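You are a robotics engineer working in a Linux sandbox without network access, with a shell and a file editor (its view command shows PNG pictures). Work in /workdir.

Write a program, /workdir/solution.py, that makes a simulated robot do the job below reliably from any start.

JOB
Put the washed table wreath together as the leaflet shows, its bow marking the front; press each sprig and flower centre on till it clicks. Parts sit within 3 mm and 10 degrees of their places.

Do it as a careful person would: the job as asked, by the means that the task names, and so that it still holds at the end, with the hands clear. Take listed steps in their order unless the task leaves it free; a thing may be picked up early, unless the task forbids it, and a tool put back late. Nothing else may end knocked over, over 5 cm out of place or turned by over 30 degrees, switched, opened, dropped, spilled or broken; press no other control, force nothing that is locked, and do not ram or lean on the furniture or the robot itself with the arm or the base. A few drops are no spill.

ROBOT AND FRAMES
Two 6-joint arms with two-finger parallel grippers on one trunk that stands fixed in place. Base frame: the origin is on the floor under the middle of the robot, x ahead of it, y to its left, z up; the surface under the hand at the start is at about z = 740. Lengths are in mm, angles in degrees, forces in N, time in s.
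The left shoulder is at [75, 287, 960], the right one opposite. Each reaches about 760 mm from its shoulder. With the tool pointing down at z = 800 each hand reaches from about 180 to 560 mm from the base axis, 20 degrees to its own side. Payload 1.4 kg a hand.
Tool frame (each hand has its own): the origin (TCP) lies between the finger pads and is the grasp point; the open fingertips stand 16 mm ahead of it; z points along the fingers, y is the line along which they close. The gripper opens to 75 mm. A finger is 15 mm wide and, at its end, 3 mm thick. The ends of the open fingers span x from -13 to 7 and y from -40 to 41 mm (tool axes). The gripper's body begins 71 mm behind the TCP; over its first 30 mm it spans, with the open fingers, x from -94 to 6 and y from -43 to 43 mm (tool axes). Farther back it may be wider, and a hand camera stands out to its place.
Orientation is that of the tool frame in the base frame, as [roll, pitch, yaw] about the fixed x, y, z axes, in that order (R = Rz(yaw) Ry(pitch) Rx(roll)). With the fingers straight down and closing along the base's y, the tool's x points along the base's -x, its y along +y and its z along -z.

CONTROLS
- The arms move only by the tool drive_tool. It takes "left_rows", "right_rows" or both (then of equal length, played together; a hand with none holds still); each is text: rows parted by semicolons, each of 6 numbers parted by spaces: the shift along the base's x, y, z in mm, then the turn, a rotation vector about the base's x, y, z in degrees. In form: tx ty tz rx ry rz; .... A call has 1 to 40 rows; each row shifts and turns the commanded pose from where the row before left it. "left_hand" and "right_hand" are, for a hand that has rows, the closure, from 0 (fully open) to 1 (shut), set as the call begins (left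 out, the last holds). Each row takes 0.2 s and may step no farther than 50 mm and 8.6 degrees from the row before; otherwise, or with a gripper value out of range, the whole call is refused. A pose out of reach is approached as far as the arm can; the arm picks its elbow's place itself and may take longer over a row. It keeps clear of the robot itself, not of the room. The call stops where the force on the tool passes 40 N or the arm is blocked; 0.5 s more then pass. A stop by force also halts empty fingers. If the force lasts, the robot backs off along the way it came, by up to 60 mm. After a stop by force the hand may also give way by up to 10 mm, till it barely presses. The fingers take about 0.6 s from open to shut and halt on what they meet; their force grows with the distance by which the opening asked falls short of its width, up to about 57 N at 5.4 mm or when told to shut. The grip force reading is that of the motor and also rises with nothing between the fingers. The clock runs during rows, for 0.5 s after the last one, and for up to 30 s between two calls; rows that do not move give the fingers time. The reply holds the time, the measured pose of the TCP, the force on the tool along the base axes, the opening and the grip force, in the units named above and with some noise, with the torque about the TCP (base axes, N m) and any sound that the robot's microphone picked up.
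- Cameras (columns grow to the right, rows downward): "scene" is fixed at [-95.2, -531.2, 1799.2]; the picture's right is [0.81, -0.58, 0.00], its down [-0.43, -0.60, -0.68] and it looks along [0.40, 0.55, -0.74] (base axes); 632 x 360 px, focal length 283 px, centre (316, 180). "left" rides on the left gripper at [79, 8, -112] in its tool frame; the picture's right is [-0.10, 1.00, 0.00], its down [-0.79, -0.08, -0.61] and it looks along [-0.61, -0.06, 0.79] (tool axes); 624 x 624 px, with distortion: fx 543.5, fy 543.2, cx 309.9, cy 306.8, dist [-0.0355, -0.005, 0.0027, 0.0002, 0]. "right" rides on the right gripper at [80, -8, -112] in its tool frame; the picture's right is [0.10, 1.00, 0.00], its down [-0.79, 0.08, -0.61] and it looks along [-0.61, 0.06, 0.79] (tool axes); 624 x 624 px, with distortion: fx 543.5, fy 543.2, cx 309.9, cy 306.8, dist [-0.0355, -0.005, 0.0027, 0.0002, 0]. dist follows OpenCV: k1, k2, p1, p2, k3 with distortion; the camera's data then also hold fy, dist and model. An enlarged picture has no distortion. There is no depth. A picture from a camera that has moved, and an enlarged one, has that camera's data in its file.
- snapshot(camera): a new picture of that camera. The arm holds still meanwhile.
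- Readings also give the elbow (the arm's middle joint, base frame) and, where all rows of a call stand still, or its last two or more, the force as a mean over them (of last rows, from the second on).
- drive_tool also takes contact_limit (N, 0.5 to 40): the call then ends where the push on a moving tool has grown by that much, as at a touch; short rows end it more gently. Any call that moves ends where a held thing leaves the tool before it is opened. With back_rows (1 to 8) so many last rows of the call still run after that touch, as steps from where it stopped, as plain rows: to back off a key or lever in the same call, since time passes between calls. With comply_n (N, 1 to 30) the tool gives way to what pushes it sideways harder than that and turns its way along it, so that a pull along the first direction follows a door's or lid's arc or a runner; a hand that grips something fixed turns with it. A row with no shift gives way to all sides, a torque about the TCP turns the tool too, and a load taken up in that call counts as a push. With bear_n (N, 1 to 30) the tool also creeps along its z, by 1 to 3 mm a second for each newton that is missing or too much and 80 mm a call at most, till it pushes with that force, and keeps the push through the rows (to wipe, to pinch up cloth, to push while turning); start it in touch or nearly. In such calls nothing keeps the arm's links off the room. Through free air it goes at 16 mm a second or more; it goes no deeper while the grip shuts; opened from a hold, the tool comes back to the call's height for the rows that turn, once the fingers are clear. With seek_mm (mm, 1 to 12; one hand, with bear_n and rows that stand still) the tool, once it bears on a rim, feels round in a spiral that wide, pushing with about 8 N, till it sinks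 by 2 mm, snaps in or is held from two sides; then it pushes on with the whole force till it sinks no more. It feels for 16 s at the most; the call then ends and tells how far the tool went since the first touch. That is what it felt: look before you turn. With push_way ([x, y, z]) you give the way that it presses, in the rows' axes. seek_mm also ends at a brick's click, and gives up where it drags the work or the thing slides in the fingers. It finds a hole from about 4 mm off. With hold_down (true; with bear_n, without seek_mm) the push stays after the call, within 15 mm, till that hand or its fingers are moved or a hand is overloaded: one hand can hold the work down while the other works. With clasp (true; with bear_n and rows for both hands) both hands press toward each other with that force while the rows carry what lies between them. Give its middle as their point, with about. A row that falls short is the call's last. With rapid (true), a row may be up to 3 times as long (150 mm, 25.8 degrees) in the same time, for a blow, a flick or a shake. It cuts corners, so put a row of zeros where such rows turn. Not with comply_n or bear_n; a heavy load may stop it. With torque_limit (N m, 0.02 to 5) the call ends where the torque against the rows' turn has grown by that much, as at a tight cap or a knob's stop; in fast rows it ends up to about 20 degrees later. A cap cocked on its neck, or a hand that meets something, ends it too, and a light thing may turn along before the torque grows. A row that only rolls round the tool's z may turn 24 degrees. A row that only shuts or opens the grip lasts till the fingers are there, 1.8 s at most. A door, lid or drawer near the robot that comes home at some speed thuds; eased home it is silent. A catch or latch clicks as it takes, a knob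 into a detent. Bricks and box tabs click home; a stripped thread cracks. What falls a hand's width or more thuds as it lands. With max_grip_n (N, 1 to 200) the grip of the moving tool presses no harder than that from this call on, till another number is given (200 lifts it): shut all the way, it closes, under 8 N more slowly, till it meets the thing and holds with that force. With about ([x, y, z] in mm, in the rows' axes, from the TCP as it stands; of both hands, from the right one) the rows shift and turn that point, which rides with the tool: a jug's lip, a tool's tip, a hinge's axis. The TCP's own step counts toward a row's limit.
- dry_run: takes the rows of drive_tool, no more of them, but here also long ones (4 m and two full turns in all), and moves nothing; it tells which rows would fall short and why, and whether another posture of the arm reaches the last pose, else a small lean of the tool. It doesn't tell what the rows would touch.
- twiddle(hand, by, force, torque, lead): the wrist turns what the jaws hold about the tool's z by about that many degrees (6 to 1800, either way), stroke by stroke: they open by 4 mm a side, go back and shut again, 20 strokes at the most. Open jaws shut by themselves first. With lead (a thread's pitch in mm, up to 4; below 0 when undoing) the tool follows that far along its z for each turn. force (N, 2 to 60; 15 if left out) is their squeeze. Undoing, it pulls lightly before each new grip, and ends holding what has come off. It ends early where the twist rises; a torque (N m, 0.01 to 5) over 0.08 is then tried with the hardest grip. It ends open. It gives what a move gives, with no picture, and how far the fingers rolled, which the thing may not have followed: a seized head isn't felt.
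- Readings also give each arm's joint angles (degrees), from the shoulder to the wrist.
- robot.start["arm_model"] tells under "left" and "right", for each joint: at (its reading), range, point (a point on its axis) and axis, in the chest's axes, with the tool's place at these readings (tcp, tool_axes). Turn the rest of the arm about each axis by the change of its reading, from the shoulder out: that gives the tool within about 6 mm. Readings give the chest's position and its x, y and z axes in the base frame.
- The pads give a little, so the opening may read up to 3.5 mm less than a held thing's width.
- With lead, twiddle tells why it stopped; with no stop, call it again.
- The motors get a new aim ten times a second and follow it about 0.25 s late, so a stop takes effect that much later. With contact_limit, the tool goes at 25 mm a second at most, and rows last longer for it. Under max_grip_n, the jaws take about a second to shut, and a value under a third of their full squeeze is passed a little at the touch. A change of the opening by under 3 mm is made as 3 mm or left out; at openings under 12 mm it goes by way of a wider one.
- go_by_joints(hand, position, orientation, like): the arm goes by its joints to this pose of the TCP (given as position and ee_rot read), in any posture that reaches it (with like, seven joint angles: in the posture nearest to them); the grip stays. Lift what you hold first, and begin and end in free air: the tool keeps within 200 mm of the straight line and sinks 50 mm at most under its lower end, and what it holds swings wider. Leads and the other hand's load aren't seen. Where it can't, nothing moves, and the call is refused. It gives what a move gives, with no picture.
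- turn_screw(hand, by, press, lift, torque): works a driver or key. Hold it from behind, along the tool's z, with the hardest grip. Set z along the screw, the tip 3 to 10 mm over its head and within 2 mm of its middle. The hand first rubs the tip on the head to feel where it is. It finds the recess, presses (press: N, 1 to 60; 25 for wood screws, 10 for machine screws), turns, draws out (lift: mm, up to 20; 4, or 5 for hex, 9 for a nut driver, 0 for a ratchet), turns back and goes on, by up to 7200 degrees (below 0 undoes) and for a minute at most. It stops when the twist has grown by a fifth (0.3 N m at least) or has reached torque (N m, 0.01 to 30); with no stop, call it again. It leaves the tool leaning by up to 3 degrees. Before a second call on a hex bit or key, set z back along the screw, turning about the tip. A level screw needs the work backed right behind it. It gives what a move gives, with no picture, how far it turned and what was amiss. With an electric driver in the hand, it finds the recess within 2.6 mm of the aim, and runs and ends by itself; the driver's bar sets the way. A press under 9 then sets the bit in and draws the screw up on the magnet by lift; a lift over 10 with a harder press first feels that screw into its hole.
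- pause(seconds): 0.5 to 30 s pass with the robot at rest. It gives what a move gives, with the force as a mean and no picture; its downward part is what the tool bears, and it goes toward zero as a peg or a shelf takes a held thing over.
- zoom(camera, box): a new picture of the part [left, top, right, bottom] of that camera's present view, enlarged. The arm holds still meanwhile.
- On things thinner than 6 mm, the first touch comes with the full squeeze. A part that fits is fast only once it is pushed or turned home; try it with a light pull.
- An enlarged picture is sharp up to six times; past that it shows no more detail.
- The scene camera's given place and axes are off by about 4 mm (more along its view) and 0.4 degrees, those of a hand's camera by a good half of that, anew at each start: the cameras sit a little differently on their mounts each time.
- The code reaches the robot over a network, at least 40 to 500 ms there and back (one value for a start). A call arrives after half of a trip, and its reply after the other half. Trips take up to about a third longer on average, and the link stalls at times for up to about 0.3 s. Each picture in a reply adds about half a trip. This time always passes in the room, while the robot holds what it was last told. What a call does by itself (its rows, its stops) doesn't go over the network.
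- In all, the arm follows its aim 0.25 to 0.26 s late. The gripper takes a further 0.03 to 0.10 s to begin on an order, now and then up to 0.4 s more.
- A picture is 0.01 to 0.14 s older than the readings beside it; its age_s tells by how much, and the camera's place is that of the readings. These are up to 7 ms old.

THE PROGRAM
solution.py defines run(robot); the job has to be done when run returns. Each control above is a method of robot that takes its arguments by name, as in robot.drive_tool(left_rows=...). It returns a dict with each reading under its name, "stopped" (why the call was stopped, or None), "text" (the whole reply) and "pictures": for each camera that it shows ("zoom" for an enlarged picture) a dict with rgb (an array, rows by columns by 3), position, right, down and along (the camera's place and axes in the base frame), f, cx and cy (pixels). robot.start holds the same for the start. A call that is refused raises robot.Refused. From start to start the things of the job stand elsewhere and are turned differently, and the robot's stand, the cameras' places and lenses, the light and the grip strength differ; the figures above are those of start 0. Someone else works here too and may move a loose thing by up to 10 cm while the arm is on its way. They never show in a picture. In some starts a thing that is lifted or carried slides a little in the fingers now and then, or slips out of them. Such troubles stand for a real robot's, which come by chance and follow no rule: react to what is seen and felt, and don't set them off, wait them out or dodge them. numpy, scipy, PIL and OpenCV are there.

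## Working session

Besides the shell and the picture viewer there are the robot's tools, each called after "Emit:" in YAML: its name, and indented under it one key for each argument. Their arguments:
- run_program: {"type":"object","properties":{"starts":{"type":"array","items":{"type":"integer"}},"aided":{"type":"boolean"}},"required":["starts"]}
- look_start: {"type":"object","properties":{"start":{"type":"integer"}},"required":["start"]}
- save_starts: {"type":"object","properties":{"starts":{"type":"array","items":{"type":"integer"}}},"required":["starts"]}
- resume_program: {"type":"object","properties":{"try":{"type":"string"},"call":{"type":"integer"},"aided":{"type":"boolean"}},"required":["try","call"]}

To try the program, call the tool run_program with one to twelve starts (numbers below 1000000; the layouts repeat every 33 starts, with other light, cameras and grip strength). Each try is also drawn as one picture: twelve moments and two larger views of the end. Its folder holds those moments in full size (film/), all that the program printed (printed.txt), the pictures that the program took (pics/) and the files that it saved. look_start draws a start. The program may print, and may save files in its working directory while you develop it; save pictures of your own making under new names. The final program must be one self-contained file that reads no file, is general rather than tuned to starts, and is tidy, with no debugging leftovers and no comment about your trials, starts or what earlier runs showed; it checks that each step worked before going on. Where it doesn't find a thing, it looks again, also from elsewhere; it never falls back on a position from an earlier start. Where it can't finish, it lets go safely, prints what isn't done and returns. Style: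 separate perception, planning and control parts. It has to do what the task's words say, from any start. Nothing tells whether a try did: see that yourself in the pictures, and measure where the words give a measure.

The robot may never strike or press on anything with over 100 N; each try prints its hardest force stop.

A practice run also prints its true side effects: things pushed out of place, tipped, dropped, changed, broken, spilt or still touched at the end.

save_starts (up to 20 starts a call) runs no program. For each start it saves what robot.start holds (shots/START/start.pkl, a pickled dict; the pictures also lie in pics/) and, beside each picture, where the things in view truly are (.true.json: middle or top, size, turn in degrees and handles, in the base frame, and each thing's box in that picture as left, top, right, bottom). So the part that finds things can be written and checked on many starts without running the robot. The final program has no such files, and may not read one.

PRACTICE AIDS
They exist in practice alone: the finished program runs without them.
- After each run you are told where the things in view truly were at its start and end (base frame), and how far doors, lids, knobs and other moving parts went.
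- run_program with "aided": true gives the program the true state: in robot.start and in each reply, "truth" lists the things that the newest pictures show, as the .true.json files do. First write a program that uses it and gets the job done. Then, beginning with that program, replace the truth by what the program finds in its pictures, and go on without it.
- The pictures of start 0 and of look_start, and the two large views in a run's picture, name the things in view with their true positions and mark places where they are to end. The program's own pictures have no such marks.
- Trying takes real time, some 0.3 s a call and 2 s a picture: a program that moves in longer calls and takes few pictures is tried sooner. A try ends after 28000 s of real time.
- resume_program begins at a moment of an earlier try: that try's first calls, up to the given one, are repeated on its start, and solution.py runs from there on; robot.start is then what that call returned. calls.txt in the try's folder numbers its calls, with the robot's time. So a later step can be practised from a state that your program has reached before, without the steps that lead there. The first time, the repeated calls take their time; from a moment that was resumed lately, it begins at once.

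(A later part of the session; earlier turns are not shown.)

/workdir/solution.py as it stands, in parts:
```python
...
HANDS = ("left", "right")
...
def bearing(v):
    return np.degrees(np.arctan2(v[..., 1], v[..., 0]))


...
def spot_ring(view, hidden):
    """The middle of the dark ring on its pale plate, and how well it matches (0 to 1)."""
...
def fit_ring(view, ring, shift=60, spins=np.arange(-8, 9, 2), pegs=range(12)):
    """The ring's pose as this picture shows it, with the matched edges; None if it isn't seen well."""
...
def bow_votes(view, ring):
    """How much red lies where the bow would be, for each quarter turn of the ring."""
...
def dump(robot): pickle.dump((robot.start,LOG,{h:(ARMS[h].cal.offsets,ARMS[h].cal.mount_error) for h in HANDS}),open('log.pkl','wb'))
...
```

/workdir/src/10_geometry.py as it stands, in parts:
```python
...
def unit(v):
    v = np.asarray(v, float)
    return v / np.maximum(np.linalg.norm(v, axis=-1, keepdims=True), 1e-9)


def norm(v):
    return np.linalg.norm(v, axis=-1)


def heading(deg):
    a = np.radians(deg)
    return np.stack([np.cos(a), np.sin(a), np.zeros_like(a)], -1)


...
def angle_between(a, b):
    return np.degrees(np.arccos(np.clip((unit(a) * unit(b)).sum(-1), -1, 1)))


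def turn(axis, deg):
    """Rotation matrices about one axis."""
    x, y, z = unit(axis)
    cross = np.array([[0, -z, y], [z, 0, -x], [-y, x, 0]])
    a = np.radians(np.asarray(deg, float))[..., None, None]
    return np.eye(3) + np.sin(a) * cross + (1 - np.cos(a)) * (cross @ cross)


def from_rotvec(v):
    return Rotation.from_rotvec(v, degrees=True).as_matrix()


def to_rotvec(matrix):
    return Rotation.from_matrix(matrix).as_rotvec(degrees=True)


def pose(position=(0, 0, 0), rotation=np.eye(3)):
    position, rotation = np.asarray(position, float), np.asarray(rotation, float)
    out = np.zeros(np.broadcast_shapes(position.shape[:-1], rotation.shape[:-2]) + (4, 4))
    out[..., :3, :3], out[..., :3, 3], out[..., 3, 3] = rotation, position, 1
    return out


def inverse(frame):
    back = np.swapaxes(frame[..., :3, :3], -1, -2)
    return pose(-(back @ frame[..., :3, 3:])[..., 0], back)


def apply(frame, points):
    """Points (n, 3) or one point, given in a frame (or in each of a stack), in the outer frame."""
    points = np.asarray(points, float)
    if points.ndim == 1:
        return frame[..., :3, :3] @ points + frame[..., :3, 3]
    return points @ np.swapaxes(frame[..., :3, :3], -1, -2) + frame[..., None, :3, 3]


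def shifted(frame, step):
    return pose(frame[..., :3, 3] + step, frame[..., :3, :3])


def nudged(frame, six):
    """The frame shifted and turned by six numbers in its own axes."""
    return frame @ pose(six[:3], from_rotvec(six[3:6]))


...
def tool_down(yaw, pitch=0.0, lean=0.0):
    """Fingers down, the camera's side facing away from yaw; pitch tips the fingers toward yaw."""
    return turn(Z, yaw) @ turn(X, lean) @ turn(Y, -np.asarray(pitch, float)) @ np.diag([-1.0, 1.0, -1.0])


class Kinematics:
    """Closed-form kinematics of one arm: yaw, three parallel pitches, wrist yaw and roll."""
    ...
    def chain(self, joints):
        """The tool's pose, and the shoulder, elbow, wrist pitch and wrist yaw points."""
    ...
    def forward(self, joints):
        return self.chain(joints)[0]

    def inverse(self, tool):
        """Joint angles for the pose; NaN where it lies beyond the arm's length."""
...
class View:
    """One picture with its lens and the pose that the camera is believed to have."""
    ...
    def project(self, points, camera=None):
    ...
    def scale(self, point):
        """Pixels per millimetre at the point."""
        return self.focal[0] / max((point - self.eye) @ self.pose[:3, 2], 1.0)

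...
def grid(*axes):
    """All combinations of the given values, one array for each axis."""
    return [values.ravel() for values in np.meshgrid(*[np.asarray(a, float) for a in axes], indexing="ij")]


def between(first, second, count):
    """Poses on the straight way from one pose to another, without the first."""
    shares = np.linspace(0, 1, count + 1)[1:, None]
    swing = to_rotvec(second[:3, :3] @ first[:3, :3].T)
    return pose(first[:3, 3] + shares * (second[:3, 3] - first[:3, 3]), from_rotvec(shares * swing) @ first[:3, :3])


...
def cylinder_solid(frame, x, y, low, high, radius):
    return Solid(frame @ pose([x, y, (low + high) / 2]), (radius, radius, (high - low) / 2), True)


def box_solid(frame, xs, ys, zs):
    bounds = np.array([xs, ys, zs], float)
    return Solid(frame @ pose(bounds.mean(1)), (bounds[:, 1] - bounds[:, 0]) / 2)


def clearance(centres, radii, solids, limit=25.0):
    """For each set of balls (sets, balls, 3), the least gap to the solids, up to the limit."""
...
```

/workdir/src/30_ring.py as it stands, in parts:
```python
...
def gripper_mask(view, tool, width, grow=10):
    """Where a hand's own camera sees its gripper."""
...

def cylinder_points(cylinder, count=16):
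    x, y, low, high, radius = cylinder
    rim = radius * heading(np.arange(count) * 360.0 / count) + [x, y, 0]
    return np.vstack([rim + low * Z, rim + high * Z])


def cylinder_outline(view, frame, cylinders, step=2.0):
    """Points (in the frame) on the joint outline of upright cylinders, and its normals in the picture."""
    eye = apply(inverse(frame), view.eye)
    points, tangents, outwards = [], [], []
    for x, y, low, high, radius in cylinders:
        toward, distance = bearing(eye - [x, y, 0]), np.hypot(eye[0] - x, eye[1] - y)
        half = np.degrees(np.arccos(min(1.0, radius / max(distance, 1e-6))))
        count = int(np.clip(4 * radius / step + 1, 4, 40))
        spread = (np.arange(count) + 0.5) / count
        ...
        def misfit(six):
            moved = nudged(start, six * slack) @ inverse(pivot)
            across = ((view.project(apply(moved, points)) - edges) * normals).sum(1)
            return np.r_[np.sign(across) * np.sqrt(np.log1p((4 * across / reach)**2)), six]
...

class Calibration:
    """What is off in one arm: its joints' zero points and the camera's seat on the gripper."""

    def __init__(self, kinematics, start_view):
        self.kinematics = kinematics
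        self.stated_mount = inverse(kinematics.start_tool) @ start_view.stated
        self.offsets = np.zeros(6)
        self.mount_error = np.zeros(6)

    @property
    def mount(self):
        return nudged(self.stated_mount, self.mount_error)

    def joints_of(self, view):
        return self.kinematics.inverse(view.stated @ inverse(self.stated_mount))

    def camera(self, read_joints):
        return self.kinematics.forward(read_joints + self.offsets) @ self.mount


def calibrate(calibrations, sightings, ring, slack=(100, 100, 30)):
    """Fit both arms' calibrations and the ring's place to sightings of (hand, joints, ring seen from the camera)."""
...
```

View /tmp/m1.png

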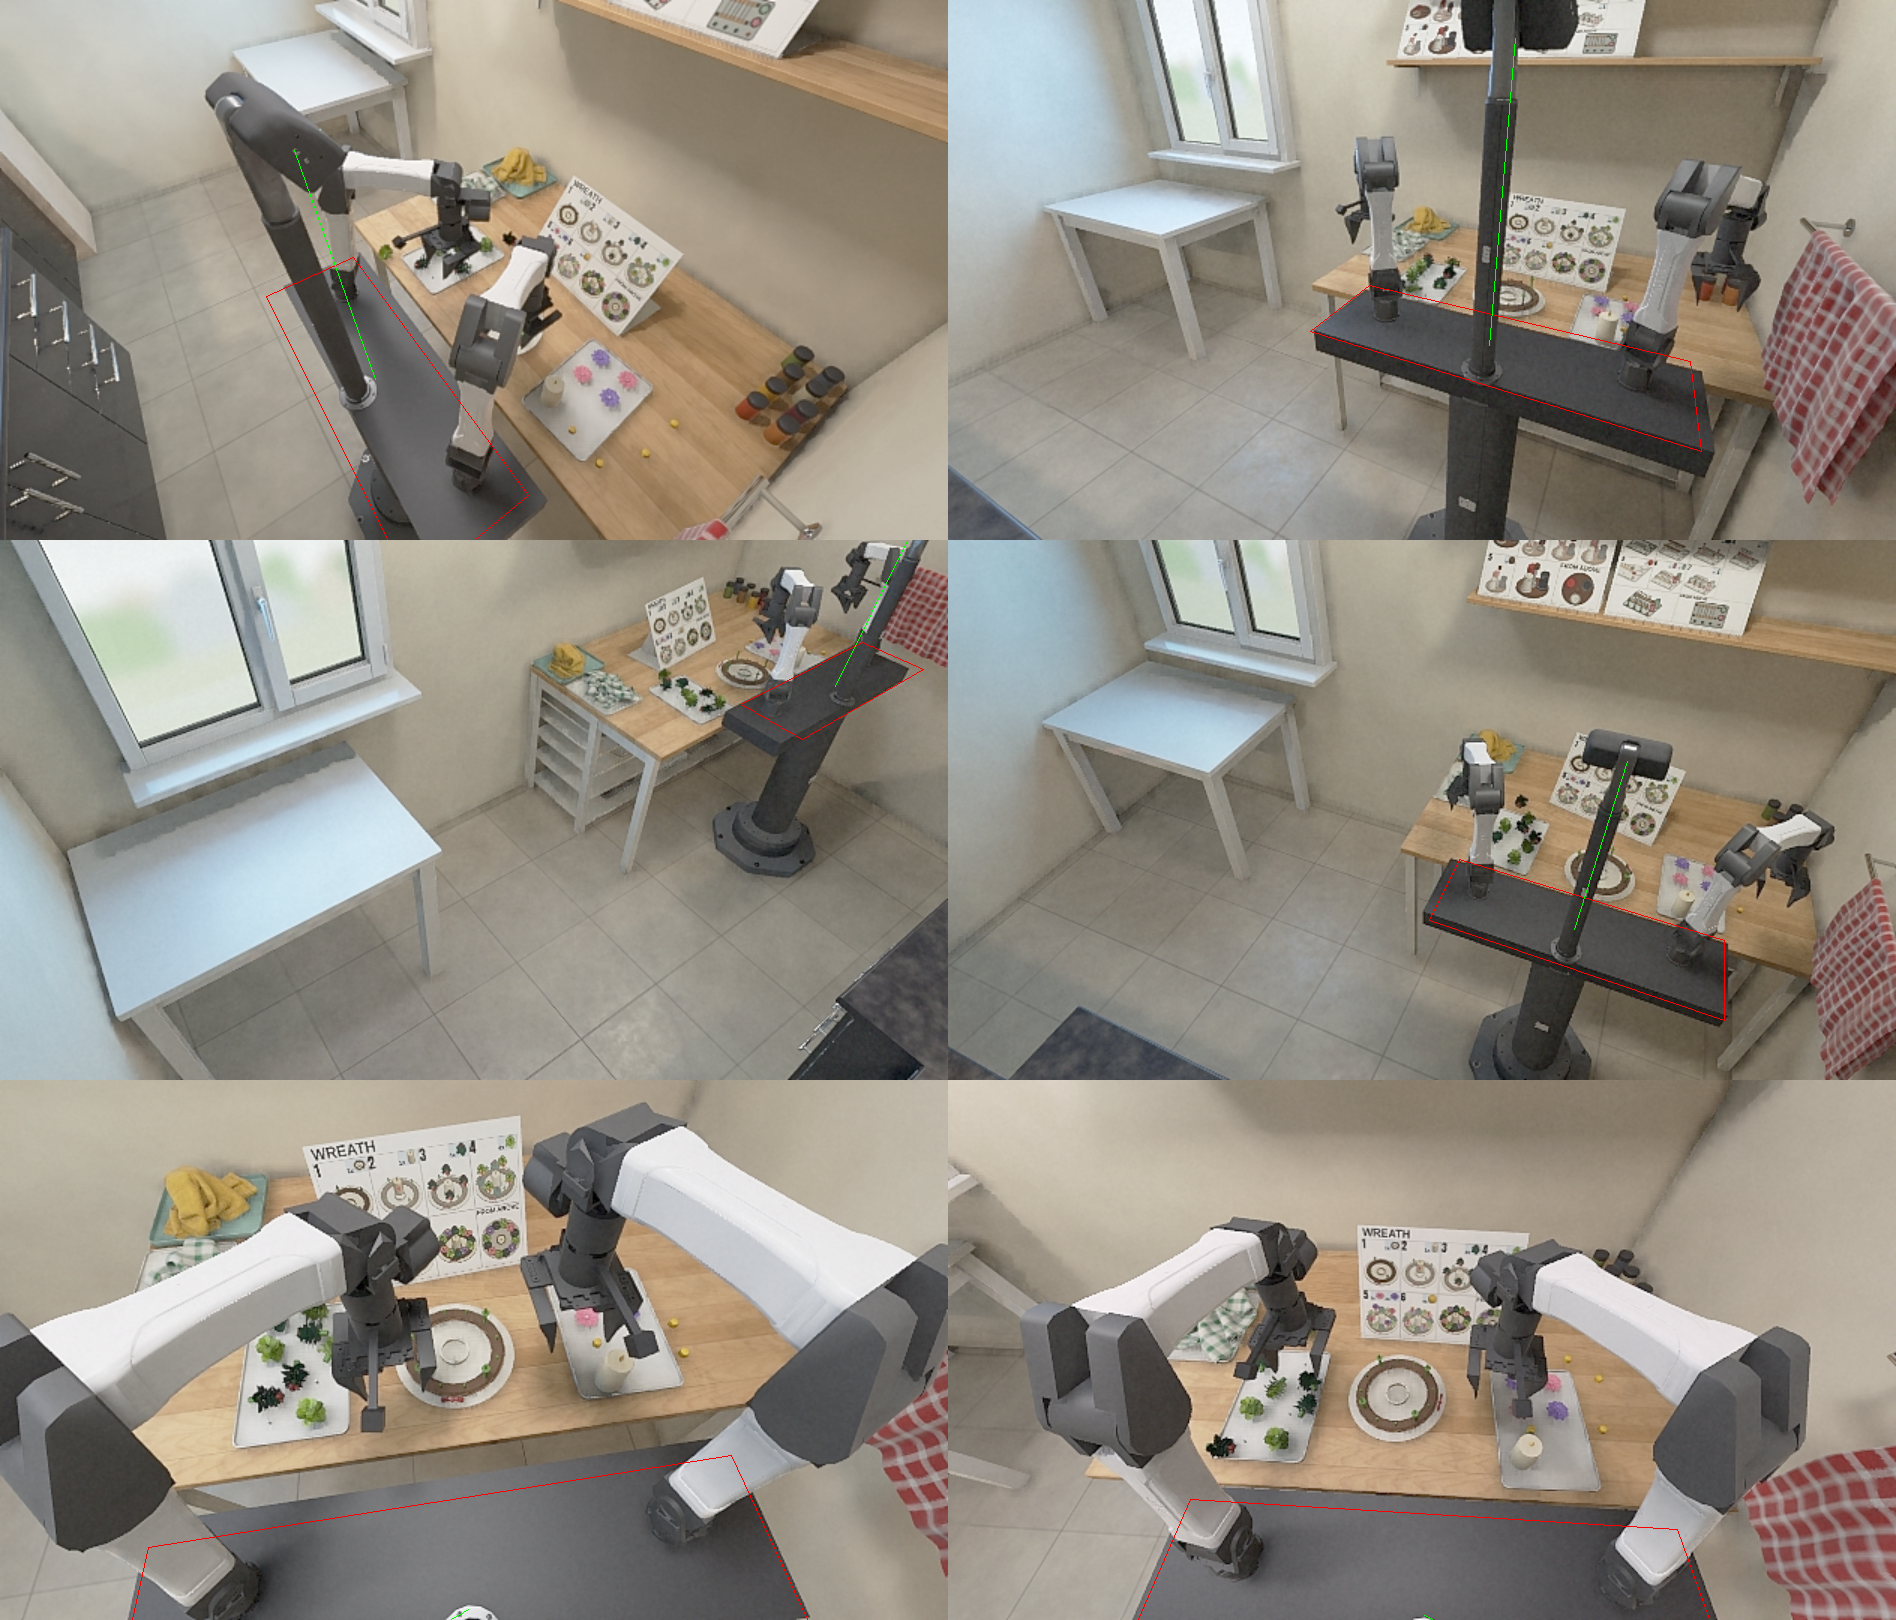

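```bash
cd /workdir && cat > src/20_model.py <<'EOF'


# ======================================================================================
# MODEL: the things of the job, the arms, and what is known of the table
# ======================================================================================

TABLE_Z = 740.0
TRAY_Z = 744.0

# The ring's frame lies on the floor under its middle, with x toward the bow.
PLATE_RADIUS, PLATE_TOP = 121.0, 751.0
PEG_CIRCLE = 88.0
RING_TOP = 767.0
PEG_TOP, PEG_RADIUS = 779.0, 2.4
STEM_RADIUS, FLANGE_Z, FLANGE_RADIUS, STEM_TOP = 3.4, 803.0, 8.0, 818.0

# What the leaflet shows on the twelve pegs, anticlockwise from the bow as seen from above.
LEAFLET = ("berry", "purple", "leaf", "berry", "pink", "leaf") * 2
PEGS = PEG_CIRCLE * heading(15.0 + 30.0 * np.arange(12))
STEMS = (1, 4, 7, 10)

FAMILY = {"candle": "candle", "berry": "sprig", "leaf": "sprig", "pink": "flower", "purple": "flower", "centre": "centre"}

# The firm body of each part, as cylinders (bottom, top, radius) on its axis.
SHAPES = {"candle": ((0, 90, 25), (90, 107, 4)), "sprig": ((0, 14, 6.5), (14, 61, 16)),
          "flower": ((0, 8, 24),), "centre": ((0, 16, 9),)}

# The robot's own bench and mast.
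STAND = [box_solid(pose(), (-150, 175), (-450, 450), (800, 890)), box_solid(pose(), (-110, 60), (-60, 60), (890, 1700))]


def peg_cylinders(index):
    """One peg as rows of x, y, bottom, top, radius."""
    x, y, _ = PEGS[index]
    if index not in STEMS:
        return [(x, y, RING_TOP, PEG_TOP, PEG_RADIUS)]
    return [(x, y, RING_TOP, FLANGE_Z - 0.2, STEM_RADIUS), (x, y, FLANGE_Z - 0.2, FLANGE_Z, FLANGE_RADIUS),
            (x, y, FLANGE_Z, STEM_TOP, PEG_RADIUS)]


def cylinder_points(cylinder, count=16):
    x, y, low, high, radius = cylinder
    rim = radius * heading(np.arange(count) * 360.0 / count) + [x, y, 0]
    return np.vstack([rim + low * Z, rim + high * Z])


@dataclass(eq=False)
class Part:
    """A loose or fitted part; its frame lies in the middle of its underside, with z along its axis."""
    kind: str
    frame: np.ndarray

    @property
    def family(self):
        return FAMILY[self.kind]

    @property
    def shape(self):
        return SHAPES[self.family]

    @property
    def length(self):
        return self.shape[-1][1]

    @property
    def axis(self):
        return self.frame[:3, 2]

    @property
    def middle(self):
        return apply(self.frame, self.length / 2 * Z)

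    @property
    def upright(self):
        return self.axis[2] > 0.7

    def solids(self):
        return [cylinder_solid(self.frame, 0, 0, *piece) for piece in self.shape]

    def hull(self):
        """Points on the part's rims and walls, in its own frame."""
        return np.vstack([cylinder_points((0, 0, low + inset, high - inset, radius), 12) for low, high, radius in self.shape
                          for inset in np.arange(0, (high - low) / 2 - 3, 14)])


def finger_corners(width, side):
    """Corner points (tool frame) of the thin front and of the thick root of one finger."""
    def slab(z, x_low, thickness):
        return [(x, side * (width / 2 + y), z) for x in (x_low, 6.5) for y in (0, thickness)]
    waist = slab(-18, -39, 8)
    return np.array(slab(16, -6.5, 3) + waist, float), np.array(waist + slab(-50, -86, 28) + slab(-72, -86, 28), float)


@lru_cache(maxsize=None)
def gripper_balls(hand, width):
    """The gripper with its camera as balls in the tool frame: centres and radii."""
    balls = []
    for z, x_low, radius, count in ((14.5, -8, 1.5, 4), (11, -12, 1.7, 5), (7, -16, 2, 5), (2, -21, 2.3, 5), (-4, -27, 2.7, 6),
                                    (-10, -33, 3.2, 6), (-17, -41, 4.2, 6), (-25, -50, 6, 6), (-35, -64, 9, 5),
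                                    (-47, -84, 13, 5), (-60, -88, 14, 5)):
        balls += [(x, side * (width / 2 + radius), z, radius) for x in np.linspace(x_low + radius, 7.5 - radius, count) for side in (-1, 1)]
    balls += [(x, y, -85, 15) for x in (-80, -56, -32, -9) for y in (-30, 0, 30)]
    balls += [(-44, 0, z, 37) for z in (-118, -148, -178)]
    aside = 8 if hand == "left" else -8
    balls += [(x, aside * x / 85, -123, 7) for x in range(0, 70, 11)] + [(85, aside, -122, 20)]
    return np.array(balls, float)[:, :3], np.array(balls, float)[:, 3]


class Arm:
    """What is known of one arm. Joint angles are always given as the motors read them."""

    def __init__(self, start, hand):
        self.hand = hand
        self.kinematics = Kinematics(start, hand)
        self.stated_mount = inverse(self.kinematics.start_tool) @ View(start["pictures"][hand]).stated
        self.offsets, self.mount_error = np.zeros(6), np.zeros(6)
        self.held, self.in_hand = None, None
        self.take_in(start)

    def take_in(self, reply):
        rotation = Rotation.from_euler("xyz", reply[self.hand + "_ee_rot"], degrees=True).as_matrix()
        self.joints = self.kinematics.inverse(pose(reply[self.hand + "_position"], rotation))
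        self.width = reply[self.hand + "_width"]
        self.force = np.array(reply[self.hand + "_force"])
        if self.held:
            self.held.frame = self.tool @ self.in_hand

    def tool_at(self, joints):
        return self.kinematics.forward(joints + self.offsets)

    def solve(self, tool):
        return self.kinematics.inverse(tool) - self.offsets

    def margin(self, joints):
        return self.kinematics.margin(joints)

    @property
    def tool(self):
        return self.tool_at(self.joints)

    @property
    def mount(self):
        return nudged(self.stated_mount, self.mount_error)

    def link_balls(self, joints):
        """The forearm and the wrist as balls."""
        tool, points = self.kinematics.chain(joints + self.offsets)
        elbow, pitch, swing = points[..., 1:2, :], points[..., 2:3, :], points[..., 3:4, :]
        outer = np.cross(tool[..., None, :3, 2], unit(np.cross(pitch - elbow, pitch - points[..., :1, :])))
        forearm = elbow + (pitch - elbow) * np.linspace(0, 1, 6)[:, None]
        return np.concatenate([forearm, swing, swing + 45 * unit(outer), swing - 45 * unit(outer)], -2), np.full(9, 46.0)

    def balls(self, joints, width, load=None):
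        """The arm and its gripper as balls, with the points (tool frame) of a load."""
        centres, radii = gripper_balls(self.hand, round(width))
        if load is not None:
            centres, radii = np.vstack([centres, load]), np.r_[radii, np.zeros(len(load))]
        links, link_radii = self.link_balls(joints)
        return np.concatenate([apply(self.tool_at(joints), centres), links], -2), np.r_[radii, link_radii]

    def load(self):
        return apply(self.in_hand, self.held.hull()) if self.held else None

    def solids(self, joints=None):
        """The arm as an obstacle, with what it holds."""
        joints = self.joints if joints is None else joints
        tool, side = self.tool_at(joints), self.width / 2
        found = [box_solid(tool, (-42, 10), (-side - 12, side + 12), (-20, 19)), box_solid(tool, (-96, 10), (-side - 32, side + 32), (-72, -20)),
                 box_solid(tool, (-96, 10), (-48, 48), (-200, -72)), box_solid(tool, (0, 108), (-30, 30), (-145, -99))]
        found += [cylinder_solid(pose(centre), 0, 0, -radius, radius, radius) for centre, radius in zip(*self.link_balls(joints))]
        return found + (Part(self.held.kind, tool @ self.in_hand).solids() if self.held else [])


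class World:
    """What is known of the table: the ring, the trays, the loose parts and the fitted ones."""

    def __init__(self):
        self.ring = None
        self.room = []
        self.trays = []
        self.loose = []
        self.fitted = []
        self.surveyed = False

    def solids(self, without=None):
        found = STAND + self.room + [box_solid(pose(), (0, 2000), (-2000, 2000), (0, TABLE_Z if self.surveyed else 858))]
        if self.ring is not None:
            found.append(cylinder_solid(self.ring, 0, 0, TABLE_Z, PLATE_TOP, PLATE_RADIUS))
            found += [cylinder_solid(self.ring, *c) for index in range(12) for c in peg_cylinders(index)]
        return found + [solid for part in self.loose + self.fitted if part is not without for solid in part.solids()]
EOF
python3 - <<'EOF'
s=open('/workdir/src/30_ring.py').read()
a=s.index('def cylinder_points'); b=s.index('def cylinder_outline'); s=s[:a]+s[b:]
a=s.index('class Calibration'); s=s[:a]+'''def calibrate(arms, sightings, ring):
    """Fit the arms' joint zeros, their cameras' seats and the ring's place to sightings of
    (arm, joints, ring as seen from the camera). Gives the ring and each sighting's misfit."""
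    probes = np.vstack([PEGS[::3] + PEG_TOP * Z, [[0, 0, 900.0]]])

    def unpack(values):
        for arm, own in zip(arms, values[:24].reshape(2, 12)):
            arm.offsets, arm.mount_error = own[:6], own[6:]
        return ring @ pose([values[24], values[25], 0], turn(Z, values[26]))

    def gaps(values):
        placed = apply(unpack(values), probes)
        return np.array([apply(arm.tool_at(joints) @ arm.mount @ seen, probes) - placed for arm, joints, seen in sightings])

    expected = np.r_[np.tile([1.0, 0.8, 1.2, 2.0, 1.5, 2.0, 1.5, 1.5, 2.0, 0.2, 0.2, 0.2], 2), 100, 100, 30]
    values = least_squares(lambda v: np.r_[gaps(v).ravel() / 1.6, v / expected], np.zeros(27), loss="soft_l1", f_scale=2.0).x
    return unpack(values), np.sqrt((gaps(values)**2).sum(-1).mean(-1))
'''
open('/workdir/src/30_ring.py','w').write(s)
EOF
cat > src/50_routes.py <<'EOF'


# ======================================================================================
# PLANNING: routes through free air, and places to look from
# ======================================================================================

class NoWay(Exception):
    """A step can't be planned, or didn't go as planned."""


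TRAVEL_GAP = 14.0
HOME = {"left": pose([270, 300, 985], tool_down(-10)), "right": pose([270, -270, 985], tool_down(15))}
ORIENTATIONS = tool_down(*grid(np.arange(0, 360, 15), np.arange(-30, 76, 12.5), np.arange(-30, 31, 15)))


def gaps_at(arm, joints, solids, width=None, load=None, limit=25.0):
    """How far the arm stays from the solids in each of these postures."""
    centres, radii = arm.balls(joints, arm.width if width is None else width, arm.load() if load is None else load)
    return clearance(centres, radii, solids, limit)


def joint_line(first, second, step=2.0):
    count = int(np.ceil(np.abs(second - first).max() / step)) + 1
    return first + (second - first) * np.linspace(0, 1, count + 1)[1:, None]


def travel(first, second):
    """A measure for the length of a move between postures."""
    return norm((second - first) * [1, 1, 0.8, 0.6, 0.5, 0.4])


def lifted(arm, joints):
    """Postures above this one, some of them drawn in toward the shoulder."""
    tool = arm.tool_at(joints)
    up, back = grid((35, 70, 110, 160), (0, 40, 90))
    higher = arm.solve(shifted(tool, up[:, None] * Z - back[:, None] * unit((tool[:3, 3] - arm.kinematics.base) * [1, 1, 0])))
    return list(higher[arm.margin(higher) > 2]) + [joints + [0, -step, 0, 0, 0, 0] for step in (8, 18)]


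def plan_route(arm, goal, solids):
    """Postures to pass on the way to the goal: straight if that is free, else over the top."""
    gap = min(TRAVEL_GAP, gaps_at(arm, np.array([arm.joints, goal]), solids).min() - 1.0)
    known = {}

    def free(first, second):
        key = (first.tobytes(), second.tobytes())
        if key not in known:
            known[key] = gaps_at(arm, joint_line(first, second), solids, limit=TRAVEL_GAP).min() >= gap
        return known[key]

    if free(arm.joints, goal):
        return [goal]
    home = arm.solve(HOME[arm.hand])
    outs, ins = lifted(arm, arm.joints), lifted(arm, goal)
    routes = [[via] for via in outs + ins + [home]] + [[a, b] for a in outs + [home] for b in ins + [home]]
    routes += [[a, home, b] for a in outs for b in ins]
    routes = [[arm.joints] + route + [goal] for route in routes]
    for route in sorted(routes, key=lambda r: sum(map(travel, r, r[1:])) + 5 * len(r)):
        if all(map(free, route, route[1:])):
            return route[1:]
    raise NoWay(f"no free route for the {arm.hand} arm")


def viewpoints(arm, target, distances, solids, rows=(-130,), gap=TRAVEL_GAP + 4):
    """Free postures whose camera has the target at these distances and picture rows; also the cameras."""
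    distance, row = grid(distances, rows)
    sights = unit(np.c_[0 * row, row, np.full(len(row), 543.0)]) * distance[:, None]
    spots = apply(arm.mount, sights)
    tools = pose(target - np.einsum("oij,sj->osi", ORIENTATIONS, spots), ORIENTATIONS[:, None]).reshape(-1, 4, 4)
    joints = arm.solve(tools)
    joints = joints[arm.margin(joints) > 4]
    joints = joints[gaps_at(arm, joints, solids, limit=gap + 1) > gap]
    return joints, arm.tool_at(joints) @ arm.mount


def elevation(cameras, target):
    return 90 - angle_between(cameras[..., :3, 3] - target, Z)


def in_short_order(start, postures):
    """The postures in an order that needs little travel."""
    left, ordered = list(postures), []
    while left:
        start = left.pop(int(np.argmin([travel(start, joints) for joints in left])))
        ordered.append(start)
    return ordered


def varied_views(arm, ring, solids, count):
    """Postures that see the ring and differ from each other as much as they can."""
    middle = apply(ring, RING_TOP * Z)
    joints, cameras = viewpoints(arm, middle, (250, 310, 380), solids, rows=(-110,), gap=28)
    joints = joints[(elevation(cameras, middle) > 33) & (arm.margin(joints) > 9) & (np.abs(joints[:, 4] - 90) < 42)]
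    chosen = [joints[norm(joints - joints.mean(0)).argmin()]]
    while len(chosen) < count:
        chosen.append(joints[np.min([norm((joints - c) * [1.5, 1, 1, 1, 1, 0.6]) for c in chosen], 0).argmax()])
    return chosen


def seen_by(cameras, points, open_fingers=True):
    """For each hand camera and each point, whether it shows the point beside or between the fingers."""
    local = apply(inverse(cameras), points)
    across, down = np.abs(local[..., 0] / local[..., 2]), local[..., 1] / local[..., 2]
    return (local[..., 2] > 0) & (down > -0.5) & (((across < 0.5) & (down < -0.2)) | (open_fingers & (across < 0.17) & (down < 0.25)))


def covering_views(arm, cells, solids, most, distances=(270, 350, 440)):
    """Postures from which the cells are all seen steeply, if they can be, and twice."""
    aims = cells[np.linspace(0, len(cells) - 1, min(len(cells), 14)).astype(int)]
    joints, cameras = map(np.concatenate, zip(*[viewpoints(arm, aim, distances, solids, rows=(-190,)) for aim in aims]))
    sight = cameras[:, None, :3, 3] - cells
    worth = seen_by(cameras, cells, not arm.held) * np.clip(unit(sight)[..., 2] - 0.45, 0, 0.45) * np.clip(380 / norm(sight), 0, 1)
    worth *= (1 - np.abs(joints[:, 4] - 90) / 250 - np.abs(joints[:, 5]) / 900)[:, None]
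    lacking, chosen = np.ones(len(cells)), []
    while len(chosen) < most:
        best = int((worth @ lacking**2).argmax())
        if chosen and worth[best] @ lacking**2 < 0.004 * len(cells):
            break
        chosen.append(joints[best])
        lacking *= 1 - 1.6 * worth[best]
        worth[norm(cameras[:, :3, 3] - cameras[best, :3, 3]) < 50] = 0
    return in_short_order(arm.joints, chosen)
EOF
cat > src/70_control.py <<'EOF'


# ======================================================================================
# CONTROL: all calls to the robot
# ======================================================================================

class Servo:
    """The command that one arm has been given. Each joint trails it by its friction, so it is led by that much."""

    DRAG = np.array([0.25, 0.7, 0.45, 0.25, 0.35, 0.35])

    def __init__(self, arm):
        self.arm = arm
        self.restart()

    def restart(self):
        self.goal, self.lead, self.trim = self.arm.joints.copy(), np.zeros(6), np.zeros(6)
        self.aim = self.arm.kinematics.forward(self.goal)

    def row(self, joints):
        self.lead = np.clip(self.lead + 3 * (joints - self.goal), -self.DRAG, self.DRAG)
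        self.goal = joints
        wanted = self.arm.kinematics.forward(joints + self.lead + self.trim)
        step = np.round(np.r_[wanted[:3, 3] - self.aim[:3, 3], to_rotvec(wanted[:3, :3] @ self.aim[:3, :3].T)], 1)
        self.aim = pose(self.aim[:3, 3] + step[:3], from_rotvec(step[3:]) @ self.aim[:3, :3])
        return " ".join(f"{value:.1f}" for value in step)

    def learn(self, gain):
        """Take up a share of what the arm has come to rest off its goal."""
        self.trim = self.trim + gain * (self.goal - self.arm.joints)


class Driver:
    def __init__(self, robot, arms, world):
        self.robot, self.arms, self.world = robot, arms, world
        self.servos = {arm: Servo(arm) for arm in arms}
        self.lens = {arm: View(robot.start["pictures"][arm.hand]) for arm in arms}
        self.heard = ""

    def other(self, arm):
        return self.arms[1 - self.arms.index(arm)]

    def obstacles(self, arm, without=None):
        return self.world.solids(without) + self.other(arm).solids()

    def follow(self, arm, path, opening=None, **options):
        """Drive through the postures, one for each row. Tells whether the arm got through."""
        servo = self.servos[arm]
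        if opening is not None:
            options[arm.hand + "_hand"] = float(np.clip(1 - opening / 75, 0, 1))
        for first in range(0, len(path), 40):
            rows = ";".join(servo.row(joints) for joints in path[first:first + 40])
            reply = self.robot.drive_tool(**{arm.hand + "_rows": rows}, **options)
            for each in self.arms:
                each.take_in(reply)
            self.heard += str(reply.get("heard", ""))
            if reply["stopped"] or "out of reach" in reply["text"]:
                servo.restart()
                return False
        return True

    def glide(self, arm, stations, pace=1.0):
        """Postures for a smooth run through the stations, starting and ending slowly."""
        fine = [self.servos[arm].goal[None]]
        for station in stations:
            fine.append(joint_line(fine[-1][-1], station, 1.0))
        fine = np.vstack(fine)
        tools = arm.tool_at(fine)
        shift = norm(np.diff(tools[:, :3, 3], axis=0))
        swing = norm(to_rotvec(tools[1:, :3, :3] @ np.swapaxes(tools[:-1, :3, :3], 1, 2)))
        effort = np.r_[0, np.cumsum(np.max([shift / 34, swing / 6.2, np.abs(np.diff(fine, axis=0)).max(1) / 6.5], 0) / pace)]
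        steps = np.ones(int(np.ceil(effort[-1])) + 3)
        steps[:2], steps[-2:] = steps[:2] * (0.35, 0.7), steps[-2:] * (0.6, 0.25)
        marks = np.cumsum(steps) / steps.sum() * effort[-1]
        return np.stack([np.interp(marks, effort, column) for column in fine.T], -1)

    def go(self, arm, goal, opening=None):
        """Move through free air to a posture."""
        for _ in range(3):
            path = self.glide(arm, plan_route(arm, goal, self.obstacles(arm)), 0.75 if arm.held else 1.0)
            if self.follow(arm, np.vstack([path, goal]), opening):
                off = np.abs(arm.joints - goal).max()
                self.servos[arm].learn(0.25 if off < 2.5 else 1.0)
                if off < 2.5:
                    return
        raise NoWay(f"the {arm.hand} arm didn't get where it was sent")

    def go_home(self, arm):
        home = arm.solve(HOME[arm.hand])
        if travel(arm.joints, home) > 4:
            self.go(arm, home)

    def line(self, arm, tool, step=8.0, **options):
        """Move the tool straight to a pose. Tells whether it got through."""
        start = arm.tool_at(self.servos[arm].goal)
        swing = norm(to_rotvec(tool[:3, :3] @ start[:3, :3].T))
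        path = arm.solve(between(start, tool, int(np.ceil(max(norm(tool[:3, 3] - start[:3, 3]) / step, swing / 3, 1)))))
        reachable = np.cumprod(arm.margin(path) > 0).sum()
        return bool(reachable) and self.follow(arm, path[:reachable], **options) and reachable == len(path)

    def grip(self, arm, opening, force=200):
        self.follow(arm, [self.servos[arm].goal] * 5, opening, max_grip_n=force)

    def look(self, arm, target=None, span=0.0):
        """A picture from the hand's camera; with a target, enlarged to show that many millimetres around it."""
        if target is None:
            reply = self.robot.snapshot(camera=arm.hand)
        else:
            lens = self.lens[arm]
            lens.pose = arm.tool @ arm.mount
            half = np.clip(span * lens.scale(target) / 2, 52, lens.size.min() / 2)
            middle = np.clip(lens.project(target), half, lens.size - half)
            reply = self.robot.zoom(camera=arm.hand, box=[int(value) for value in np.r_[middle - half, middle + half]])
        view = View(next(iter(reply["pictures"].values())))
        view.arm = arm
        view.joints = arm.kinematics.inverse(view.stated @ inverse(arm.stated_mount)) if target is None else arm.joints
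        view.pose = arm.tool_at(view.joints) @ arm.mount @ inverse(arm.stated_mount) @ inverse(arm.kinematics.forward(view.joints)) @ view.stated
        view.hidden = gripper_mask(view, arm.tool_at(view.joints), arm.width)
        return view
EOF
python3 - <<'EOF'
s=open('/workdir/src/10_geometry.py').read()
s=s.replace('''    return turn(Z, yaw) @ turn(X, lean) @ turn(Y, -np.asarray(pitch, float)) @ np.diag([-1.0, 1.0, -1.0])''','''    return turn(Z, yaw) @ turn(X, lean) @ turn(Y, -np.asarray(pitch, float)) @ np.diag([-1.0, 1.0, -1.0])''')
open('/workdir/src/10_geometry.py','w').write(s)
import pickle,numpy as np
np.set_printoptions(precision=3,suppress=True)
import glob
for f in sorted(glob.glob('/workdir/src/[0123]*.py')): exec(open(f).read())
st,LOG,cal=pickle.load(open('/workdir/runs/010_start0/log.pkl','rb'))
for e in LOG:
    if e['tag'].startswith('pic flower'): print({k:v for k,v in e['pic'].items() if k!='rgb'})
EOF
```

```text
{'position': array([ 400.4, -265.6,  880.4]), 'right': array([-0.21 ,  0.978,  0.018]), 'down': array([0.794, 0.16 , 0.587]), 'along': array([ 0.571,  0.138, -0.81 ]), 'f': 962.3, 'cx': 308.2, 'cy': 378.4, 'age_s': 0.07}
{'position': array([ 401. , -264.4,  979.4]), 'right': array([-0.212,  0.977,  0.019]), 'down': array([0.796, 0.162, 0.583]), 'along': array([ 0.566,  0.139, -0.812]), 'f': 1255.7, 'cx': 297.7, 'cy': 404.5, 'age_s': 0.097}
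{'position': array([ 346.8, -109.6,  947.9]), 'right': array([-0.53 ,  0.848,  0.014]), 'down': array([0.692, 0.422, 0.586]), 'along': array([ 0.491,  0.32 , -0.81 ]), 'f': 1303.8, 'cx': 309.4, 'cy': 455.2, 'age_s': 0.083}
```

```bash
cd /workdir && python3 - <<'EOF'
s=open('/workdir/src/70_control.py').read()
a=s.index("        view.arm = arm\n")
s=s[:a]+'''        view.arm, view.joints = arm, arm.kinematics.inverse(view.stated @ inverse(arm.stated_mount))
        view.pose = arm.tool_at(view.joints) @ arm.mount
        view.hidden = gripper_mask(view, arm.tool_at(view.joints), arm.width)
        return view
'''
open('/workdir/src/70_control.py','w').write(s)
EOF
cat > src/80_job.py <<'EOF'


# ======================================================================================
# THE JOB
# ======================================================================================

class Job:
    def __init__(self, robot):
        self.arms = [Arm(robot.start, hand) for hand in HANDS]
        self.world = World()
        self.driver = Driver(robot, self.arms, self.world)

    def find_ring(self):
        """Look round with both hands till the ring shows, and fit its pegs."""
        for aim in ([440, 50, RING_TOP], [440, 200, RING_TOP], [440, -120, RING_TOP], [580, 50, RING_TOP], [320, 50, RING_TOP]):
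            for arm in self.arms:
                target = np.array(aim, float)
                for _ in range(2):
                    joints, cameras = viewpoints(arm, target, (340, 400), self.driver.obstacles(arm), rows=(-110,), gap=40)
                    if not len(joints):
                        break
                    self.driver.go(arm, joints[np.argmin(travel(joints, arm.solve(HOME[arm.hand])) - elevation(cameras, target))])
                    view = self.driver.look(arm)
                    middle, score = spot_ring(view, view.hidden)
                    fit = fit_ring(view, pose(middle), 30, np.arange(0, 90, 3)) if score > 0.4 else None
                    if fit:
                        self.driver.go_home(arm)
                        return pose(apply(fit[0], RING_TOP * Z) * [1, 1, 0], turn(Z, bearing(fit[0][:3, 0])))
                    if score < 0.3:
                        break
                    target = middle + RING_TOP * Z
                self.driver.go_home(arm)
        raise NoWay("the ring wasn't found")

    def measure_ring(self):
        """See the ring from many sides: that gives its place, its bow, and what is off in each arm."""
        ring, sightings, votes = self.find_ring(), [], np.zeros(4)
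        self.world.ring, self.world.room = ring, room_solids(ring)
        for arm in self.arms:
            for joints in in_short_order(arm.joints, varied_views(arm, ring, self.driver.obstacles(arm), 7)):
                self.driver.go(arm, joints)
                view = self.driver.look(arm)
                fit = fit_ring(view, ring) or fit_ring(view, ring, 100, np.arange(-12, 13, 3))
                if fit:
                    sightings.append((arm, view.joints, inverse(view.pose) @ fit[0]))
                    votes += bow_votes(view, fit[0])
                    ring, misfits = calibrate(self.arms, sightings, ring)
            self.driver.go_home(arm)
        self.world.ring = ring @ pose(rotation=turn(Z, 90 * votes.argmax()))
        print("ring", self.world.ring[:2, 3], bearing(self.world.ring[:3, 0]), votes, misfits)

    def survey(self, arm, xs, ys, most):
        x, y = grid(np.arange(*xs, 25.0), np.arange(*ys, 25.0))
        cells = np.c_[x, y, np.full(len(x), 755.0)]
        views = []
        for joints in covering_views(arm, cells, self.driver.obstacles(arm), most):
            self.driver.go(arm, joints)
            views.append(self.driver.look(arm))
        return views

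    def work(self):
        for arm in self.arms:
            self.driver.go_home(arm)
        self.measure_ring()
        x, y = self.world.ring[:2, 3]
        self.survey(self.arms[0], (x - 190, x + 300), (y + 140, y + 530), 8)
        self.driver.go_home(self.arms[0])
        self.survey(self.arms[1], (x - 190, x + 280), (y - 560, y - 140), 8)
        self.driver.go_home(self.arms[1])


def room_solids(ring):
    frame = pose(ring[:3, 3])
    return [box_solid(frame, (215, 600), (-260, 200), (740, 1040)), box_solid(frame, (-900, 600), (-900, -585), (740, 1400))]


def run(robot):
    Job(robot).work()
EOF
cat > dev.py <<'EOF'


# ---- development hooks (not part of the final program)
import pickle, time, traceback
np.set_printoptions(precision=1, suppress=True, linewidth=200)
DEV = dict(views=[], calls=[], notes=[])
class Spy:
    def __init__(s, robot): s.robot = robot; s.start = robot.start; s.Refused = robot.Refused; s.n = 0; s.truth = robot.start.get('truth')
    def __getattr__(s, name):
        def call(**kw):
            r = getattr(s.robot, name)(**kw); s.n += 1; s.last = r
            if r.get('truth'): s.truth = r['truth']
            ex = {k: v for k, v in r.items() if k not in ('stopped', 'text', 'time_s', 'truth', 'pictures', 'stops so far') and not k.startswith(('left_', 'right_', 'chest')) and 'joints allow' not in k}
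            if name == 'drive_tool' and (ex or r['stopped']): print('   ! call', s.n, str(ex or r['stopped'])[:230])
            DEV['calls'].append((s.n, name, {k: v for k, v in r.items() if k not in ('pictures', 'truth', 'text')}))
            return r
        return call
_look = Driver.look
def look(self, arm, *a, **k):
    v = _look(self, arm, *a, **k)
    pic = dict(next(iter(self.robot.last['pictures'].values()))); pic['rgb'] = cv2.imencode('.png', np.ascontiguousarray(pic['rgb']))[1]
    DEV['views'].append(dict(n=self.robot.n, who=traceback.extract_stack()[-2].name, hand=arm.hand, pic=pic, pose=v.pose, joints=v.joints, truth=self.robot.last.get('truth'),
        arms={x.hand: dict(tool=x.tool, joints=x.joints, width=x.width, held=x.held and x.held.kind, in_hand=x.in_hand) for x in self.arms}, ring=self.world.ring,
        loose=[(p.kind, p.frame) for p in self.world.loose], fitted=[(p.kind, p.frame) for p in self.world.fitted]))
    return v
Driver.look = look
_init = Job.__init__
def init(self, robot): _init(self, robot); DEV['job'] = self
Job.__init__ = init
_run = run
def run(robot):
    t = time.process_time()
    try: _run(Spy(robot))
    finally:
        job = DEV.pop('job'); st = dict(robot.start)
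        DEV.update(start=st, cal={a.hand: (a.offsets, a.mount_error) for a in job.arms}, ring=job.world.ring)
        pickle.dump(DEV, open('log.pkl', 'wb')); print('cpu', round(time.process_time() - t), 'views', len(DEV['views']))
EOF
cat > mk.sh <<'EOF'
#!/bin/sh
cd /workdir
if [ "$1" = final ]; then cat src/*.py > solution.py; else cat src/*.py dev.py $1 > solution.py; fi
python3 -c "import ast;ast.parse(open('solution.py').read())"
EOF
sh mk.sh
cat > fake.py <<'EOF'
"""Offline helpers."""
import pickle,glob,time,sys
for f in sorted(glob.glob('/workdir/src/*.py')): exec(compile(open(f).read(),f,'exec'))
np.set_printoptions(precision=1,suppress=True,linewidth=200)
def load(path):
    D=pickle.load(open(path if path.endswith('pkl') else glob.glob('/workdir/runs/'+path+'*/log.pkl')[0],'rb'))
    arms={h:Arm(D['start'],h) for h in HANDS}
    for h in HANDS: arms[h].offsets,arms[h].mount_error=D['cal'][h]
    D['arms']=arms
    return D
def view_of(D,e):
    p=dict(e['pic']); p['rgb']=cv2.imdecode(p['rgb'],1); v=View(p); a=D['arms'][e['hand']]
    v.arm,v.joints=a,e['joints']; v.pose=a.tool_at(v.joints)@a.mount; v.hidden=gripper_mask(v,a.tool_at(v.joints),e['arms'][e['hand']]['width']); return v
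def tile(ims,cols,w=620,out='/tmp/m1.png'):
    ims=[cv2.resize(np.ascontiguousarray(i),(w,int(w*ims[0].shape[0]/ims[0].shape[1])),interpolation=cv2.INTER_AREA) for i in ims]
    while len(ims)%cols: ims.append(0*ims[0])
    cv2.imwrite(out,np.vstack([np.hstack(ims[i:i+cols]) for i in range(0,len(ims),cols)])[...,::-1])
EOF
cat > /tmp/g.py <<'EOF'
exec(open('/workdir/fake.py').read())
st=pickle.load(open('shots/3/start.pkl','rb'))
arms=[Arm(st,h) for h in HANDS]; w=World(); w.ring=pose([472,174,0]); w.room=room_solids(w.ring)
for a in arms: a.joints=a.solve(HOME[a.hand]); print(a.joints,gaps_at(a,a.joints[None],w.solids()))
for a,o in (arms,arms[::-1]):
    S=w.solids()+o.solids(); t=time.time(); V=varied_views(a,w.ring,S,7); print(time.time()-t); print(np.array(V), a.tool_at(np.array(V))[:,:3,3])
    x,y=w.ring[:2,3]; X_,Y_=grid(np.arange(x-190,x+300,25),np.arange(y+140,y+530,25) if a.hand=='left' else np.arange(y-560,y-140,25)); cells=np.c_[X_,Y_,0*X_+755]
    t=time.time(); V=covering_views(a,cells,S,8); print(time.time()-t); print(np.c_[np.array(V), (a.tool_at(np.array(V))@a.mount)[:,:3,3]])
    t=time.time(); print(len(plan_route(a,V[-1],S)),time.time()-t)
EOF
python3 /tmp/g.py
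```

```text
[  1.7  -4.1 107.4  76.7  90.   -8.3] [25.]
[  9.3  -3.5 106.9  76.7  90.   -5.7] [25.]
0.30560827255249023
[[  16.4   21.1   91.4   60.    90.2    1.4]
 [  48.8   -8.5  131.1   35.1  118.4  108.5]
 [  33.1  -21.7  138.7   27.9  113.6 -101.2]
 [  -8.5  -15.2  135.    34.9   56.1   81.2]
 [ -11.9  -10.1  130.8   33.8   64.4 -101.4]
 [  38.7   25.7   76.3   74.3  119.8  -97.3]
 [  51.6   27.9   85.2   77.7  124.1   49.5]] [[ 397.4  199.8  924.2]
 [ 304.8   84.2  922.8]
 [ 364.8  227.6  981.2]
 [ 343.3  211.9  972.6]
 [ 387.   335.3  931.4]
 [ 451.3  141.1 1009.4]
 [ 310.7   89.   931.4]]
1.308295726776123
[[ -13.    -7.8   98.2   74.5   85.5   92.   338.7  234.  1164.9]
 [ -14.3    9.4   80.6   74.9   85.2   90.7  413.7  259.  1164.9]
 [ -36.5   21.8   80.2   82.    93.   -36.4  226.3  524.7 1095.4]
 [ -26.2   21.    64.8   81.5   99.5  -71.6  316.2  566.6 1171.9]
 [  -7.6   28.2   55.9   80.8   97.1  -39.5  371.3  432.4 1140.9]
 [ -35.5   38.8   54.1   80.1   87.4  -20.4  307.   534.9 1069.9]
 [ -27.9   32.1   65.    48.6   92.4 -114.   473.8  645.4 1142.6]
 [ -10.5   37.8   73.9   34.1   93.8 -112.   573.4  511.8 1063.3]]
1 0.0021975040435791016
0.2013380527496338
[[  49.5   35.7   63.8   60.5   91.5    4.2]
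 [  58.4   21.6   95.7   26.1  110.8 -105.4]
 [  36.4   22.8   95.4   28.9   63.3   96.2]
 [  28.7   41.    65.3   50.1   62.6 -105.9]
 [  35.3   51.5   37.8   72.9   61.5   95.8]
 [  60.5   19.9  101.2   25.3  102.3   77.1]
 [  33.4   53.4   35.6   78.7   68.2  -21.6]] [[363.9  53.9 952. ]
 [405.8  73.8 981.3]
 [379.6  76.8 972.8]
 [525.9  -0.3 931.5]
 [429.5 105.6 999.1]
 [290.3 119.3 923. ]
 [439.9   6.2 943.5]]
0.6360385417938232
[[  24.9   12.5   92.3   79.7   87.9   24.8  226.2 -171.9 1095.4]
 [  19.     7.4   82.8   76.    82.3   79.3  298.8  -85.  1164.8]
 [  31.5   25.8   59.2   81.    99.4  -30.6  358.9 -207.5 1140.8]
 [   6.    24.3   61.5   78.8   96.7  -40.9  383.3 -358.6 1140.8]
 [  19.4   13.9   97.6   66.4  112.8  -53.7  353.4 -320.3 1095.7]
 [  14.   -10.7  103.6   71.9  107.3  -91.   336.6 -368.4 1183.3]
 [   8.6   24.    77.    45.2   96.1 -108.5  555.2 -345.7 1142.7]
 [  37.2   43.4   43.3   67.7  112.  -113.8  556.   -76.7 1174.6]]
1 0.0021011829376220703
```

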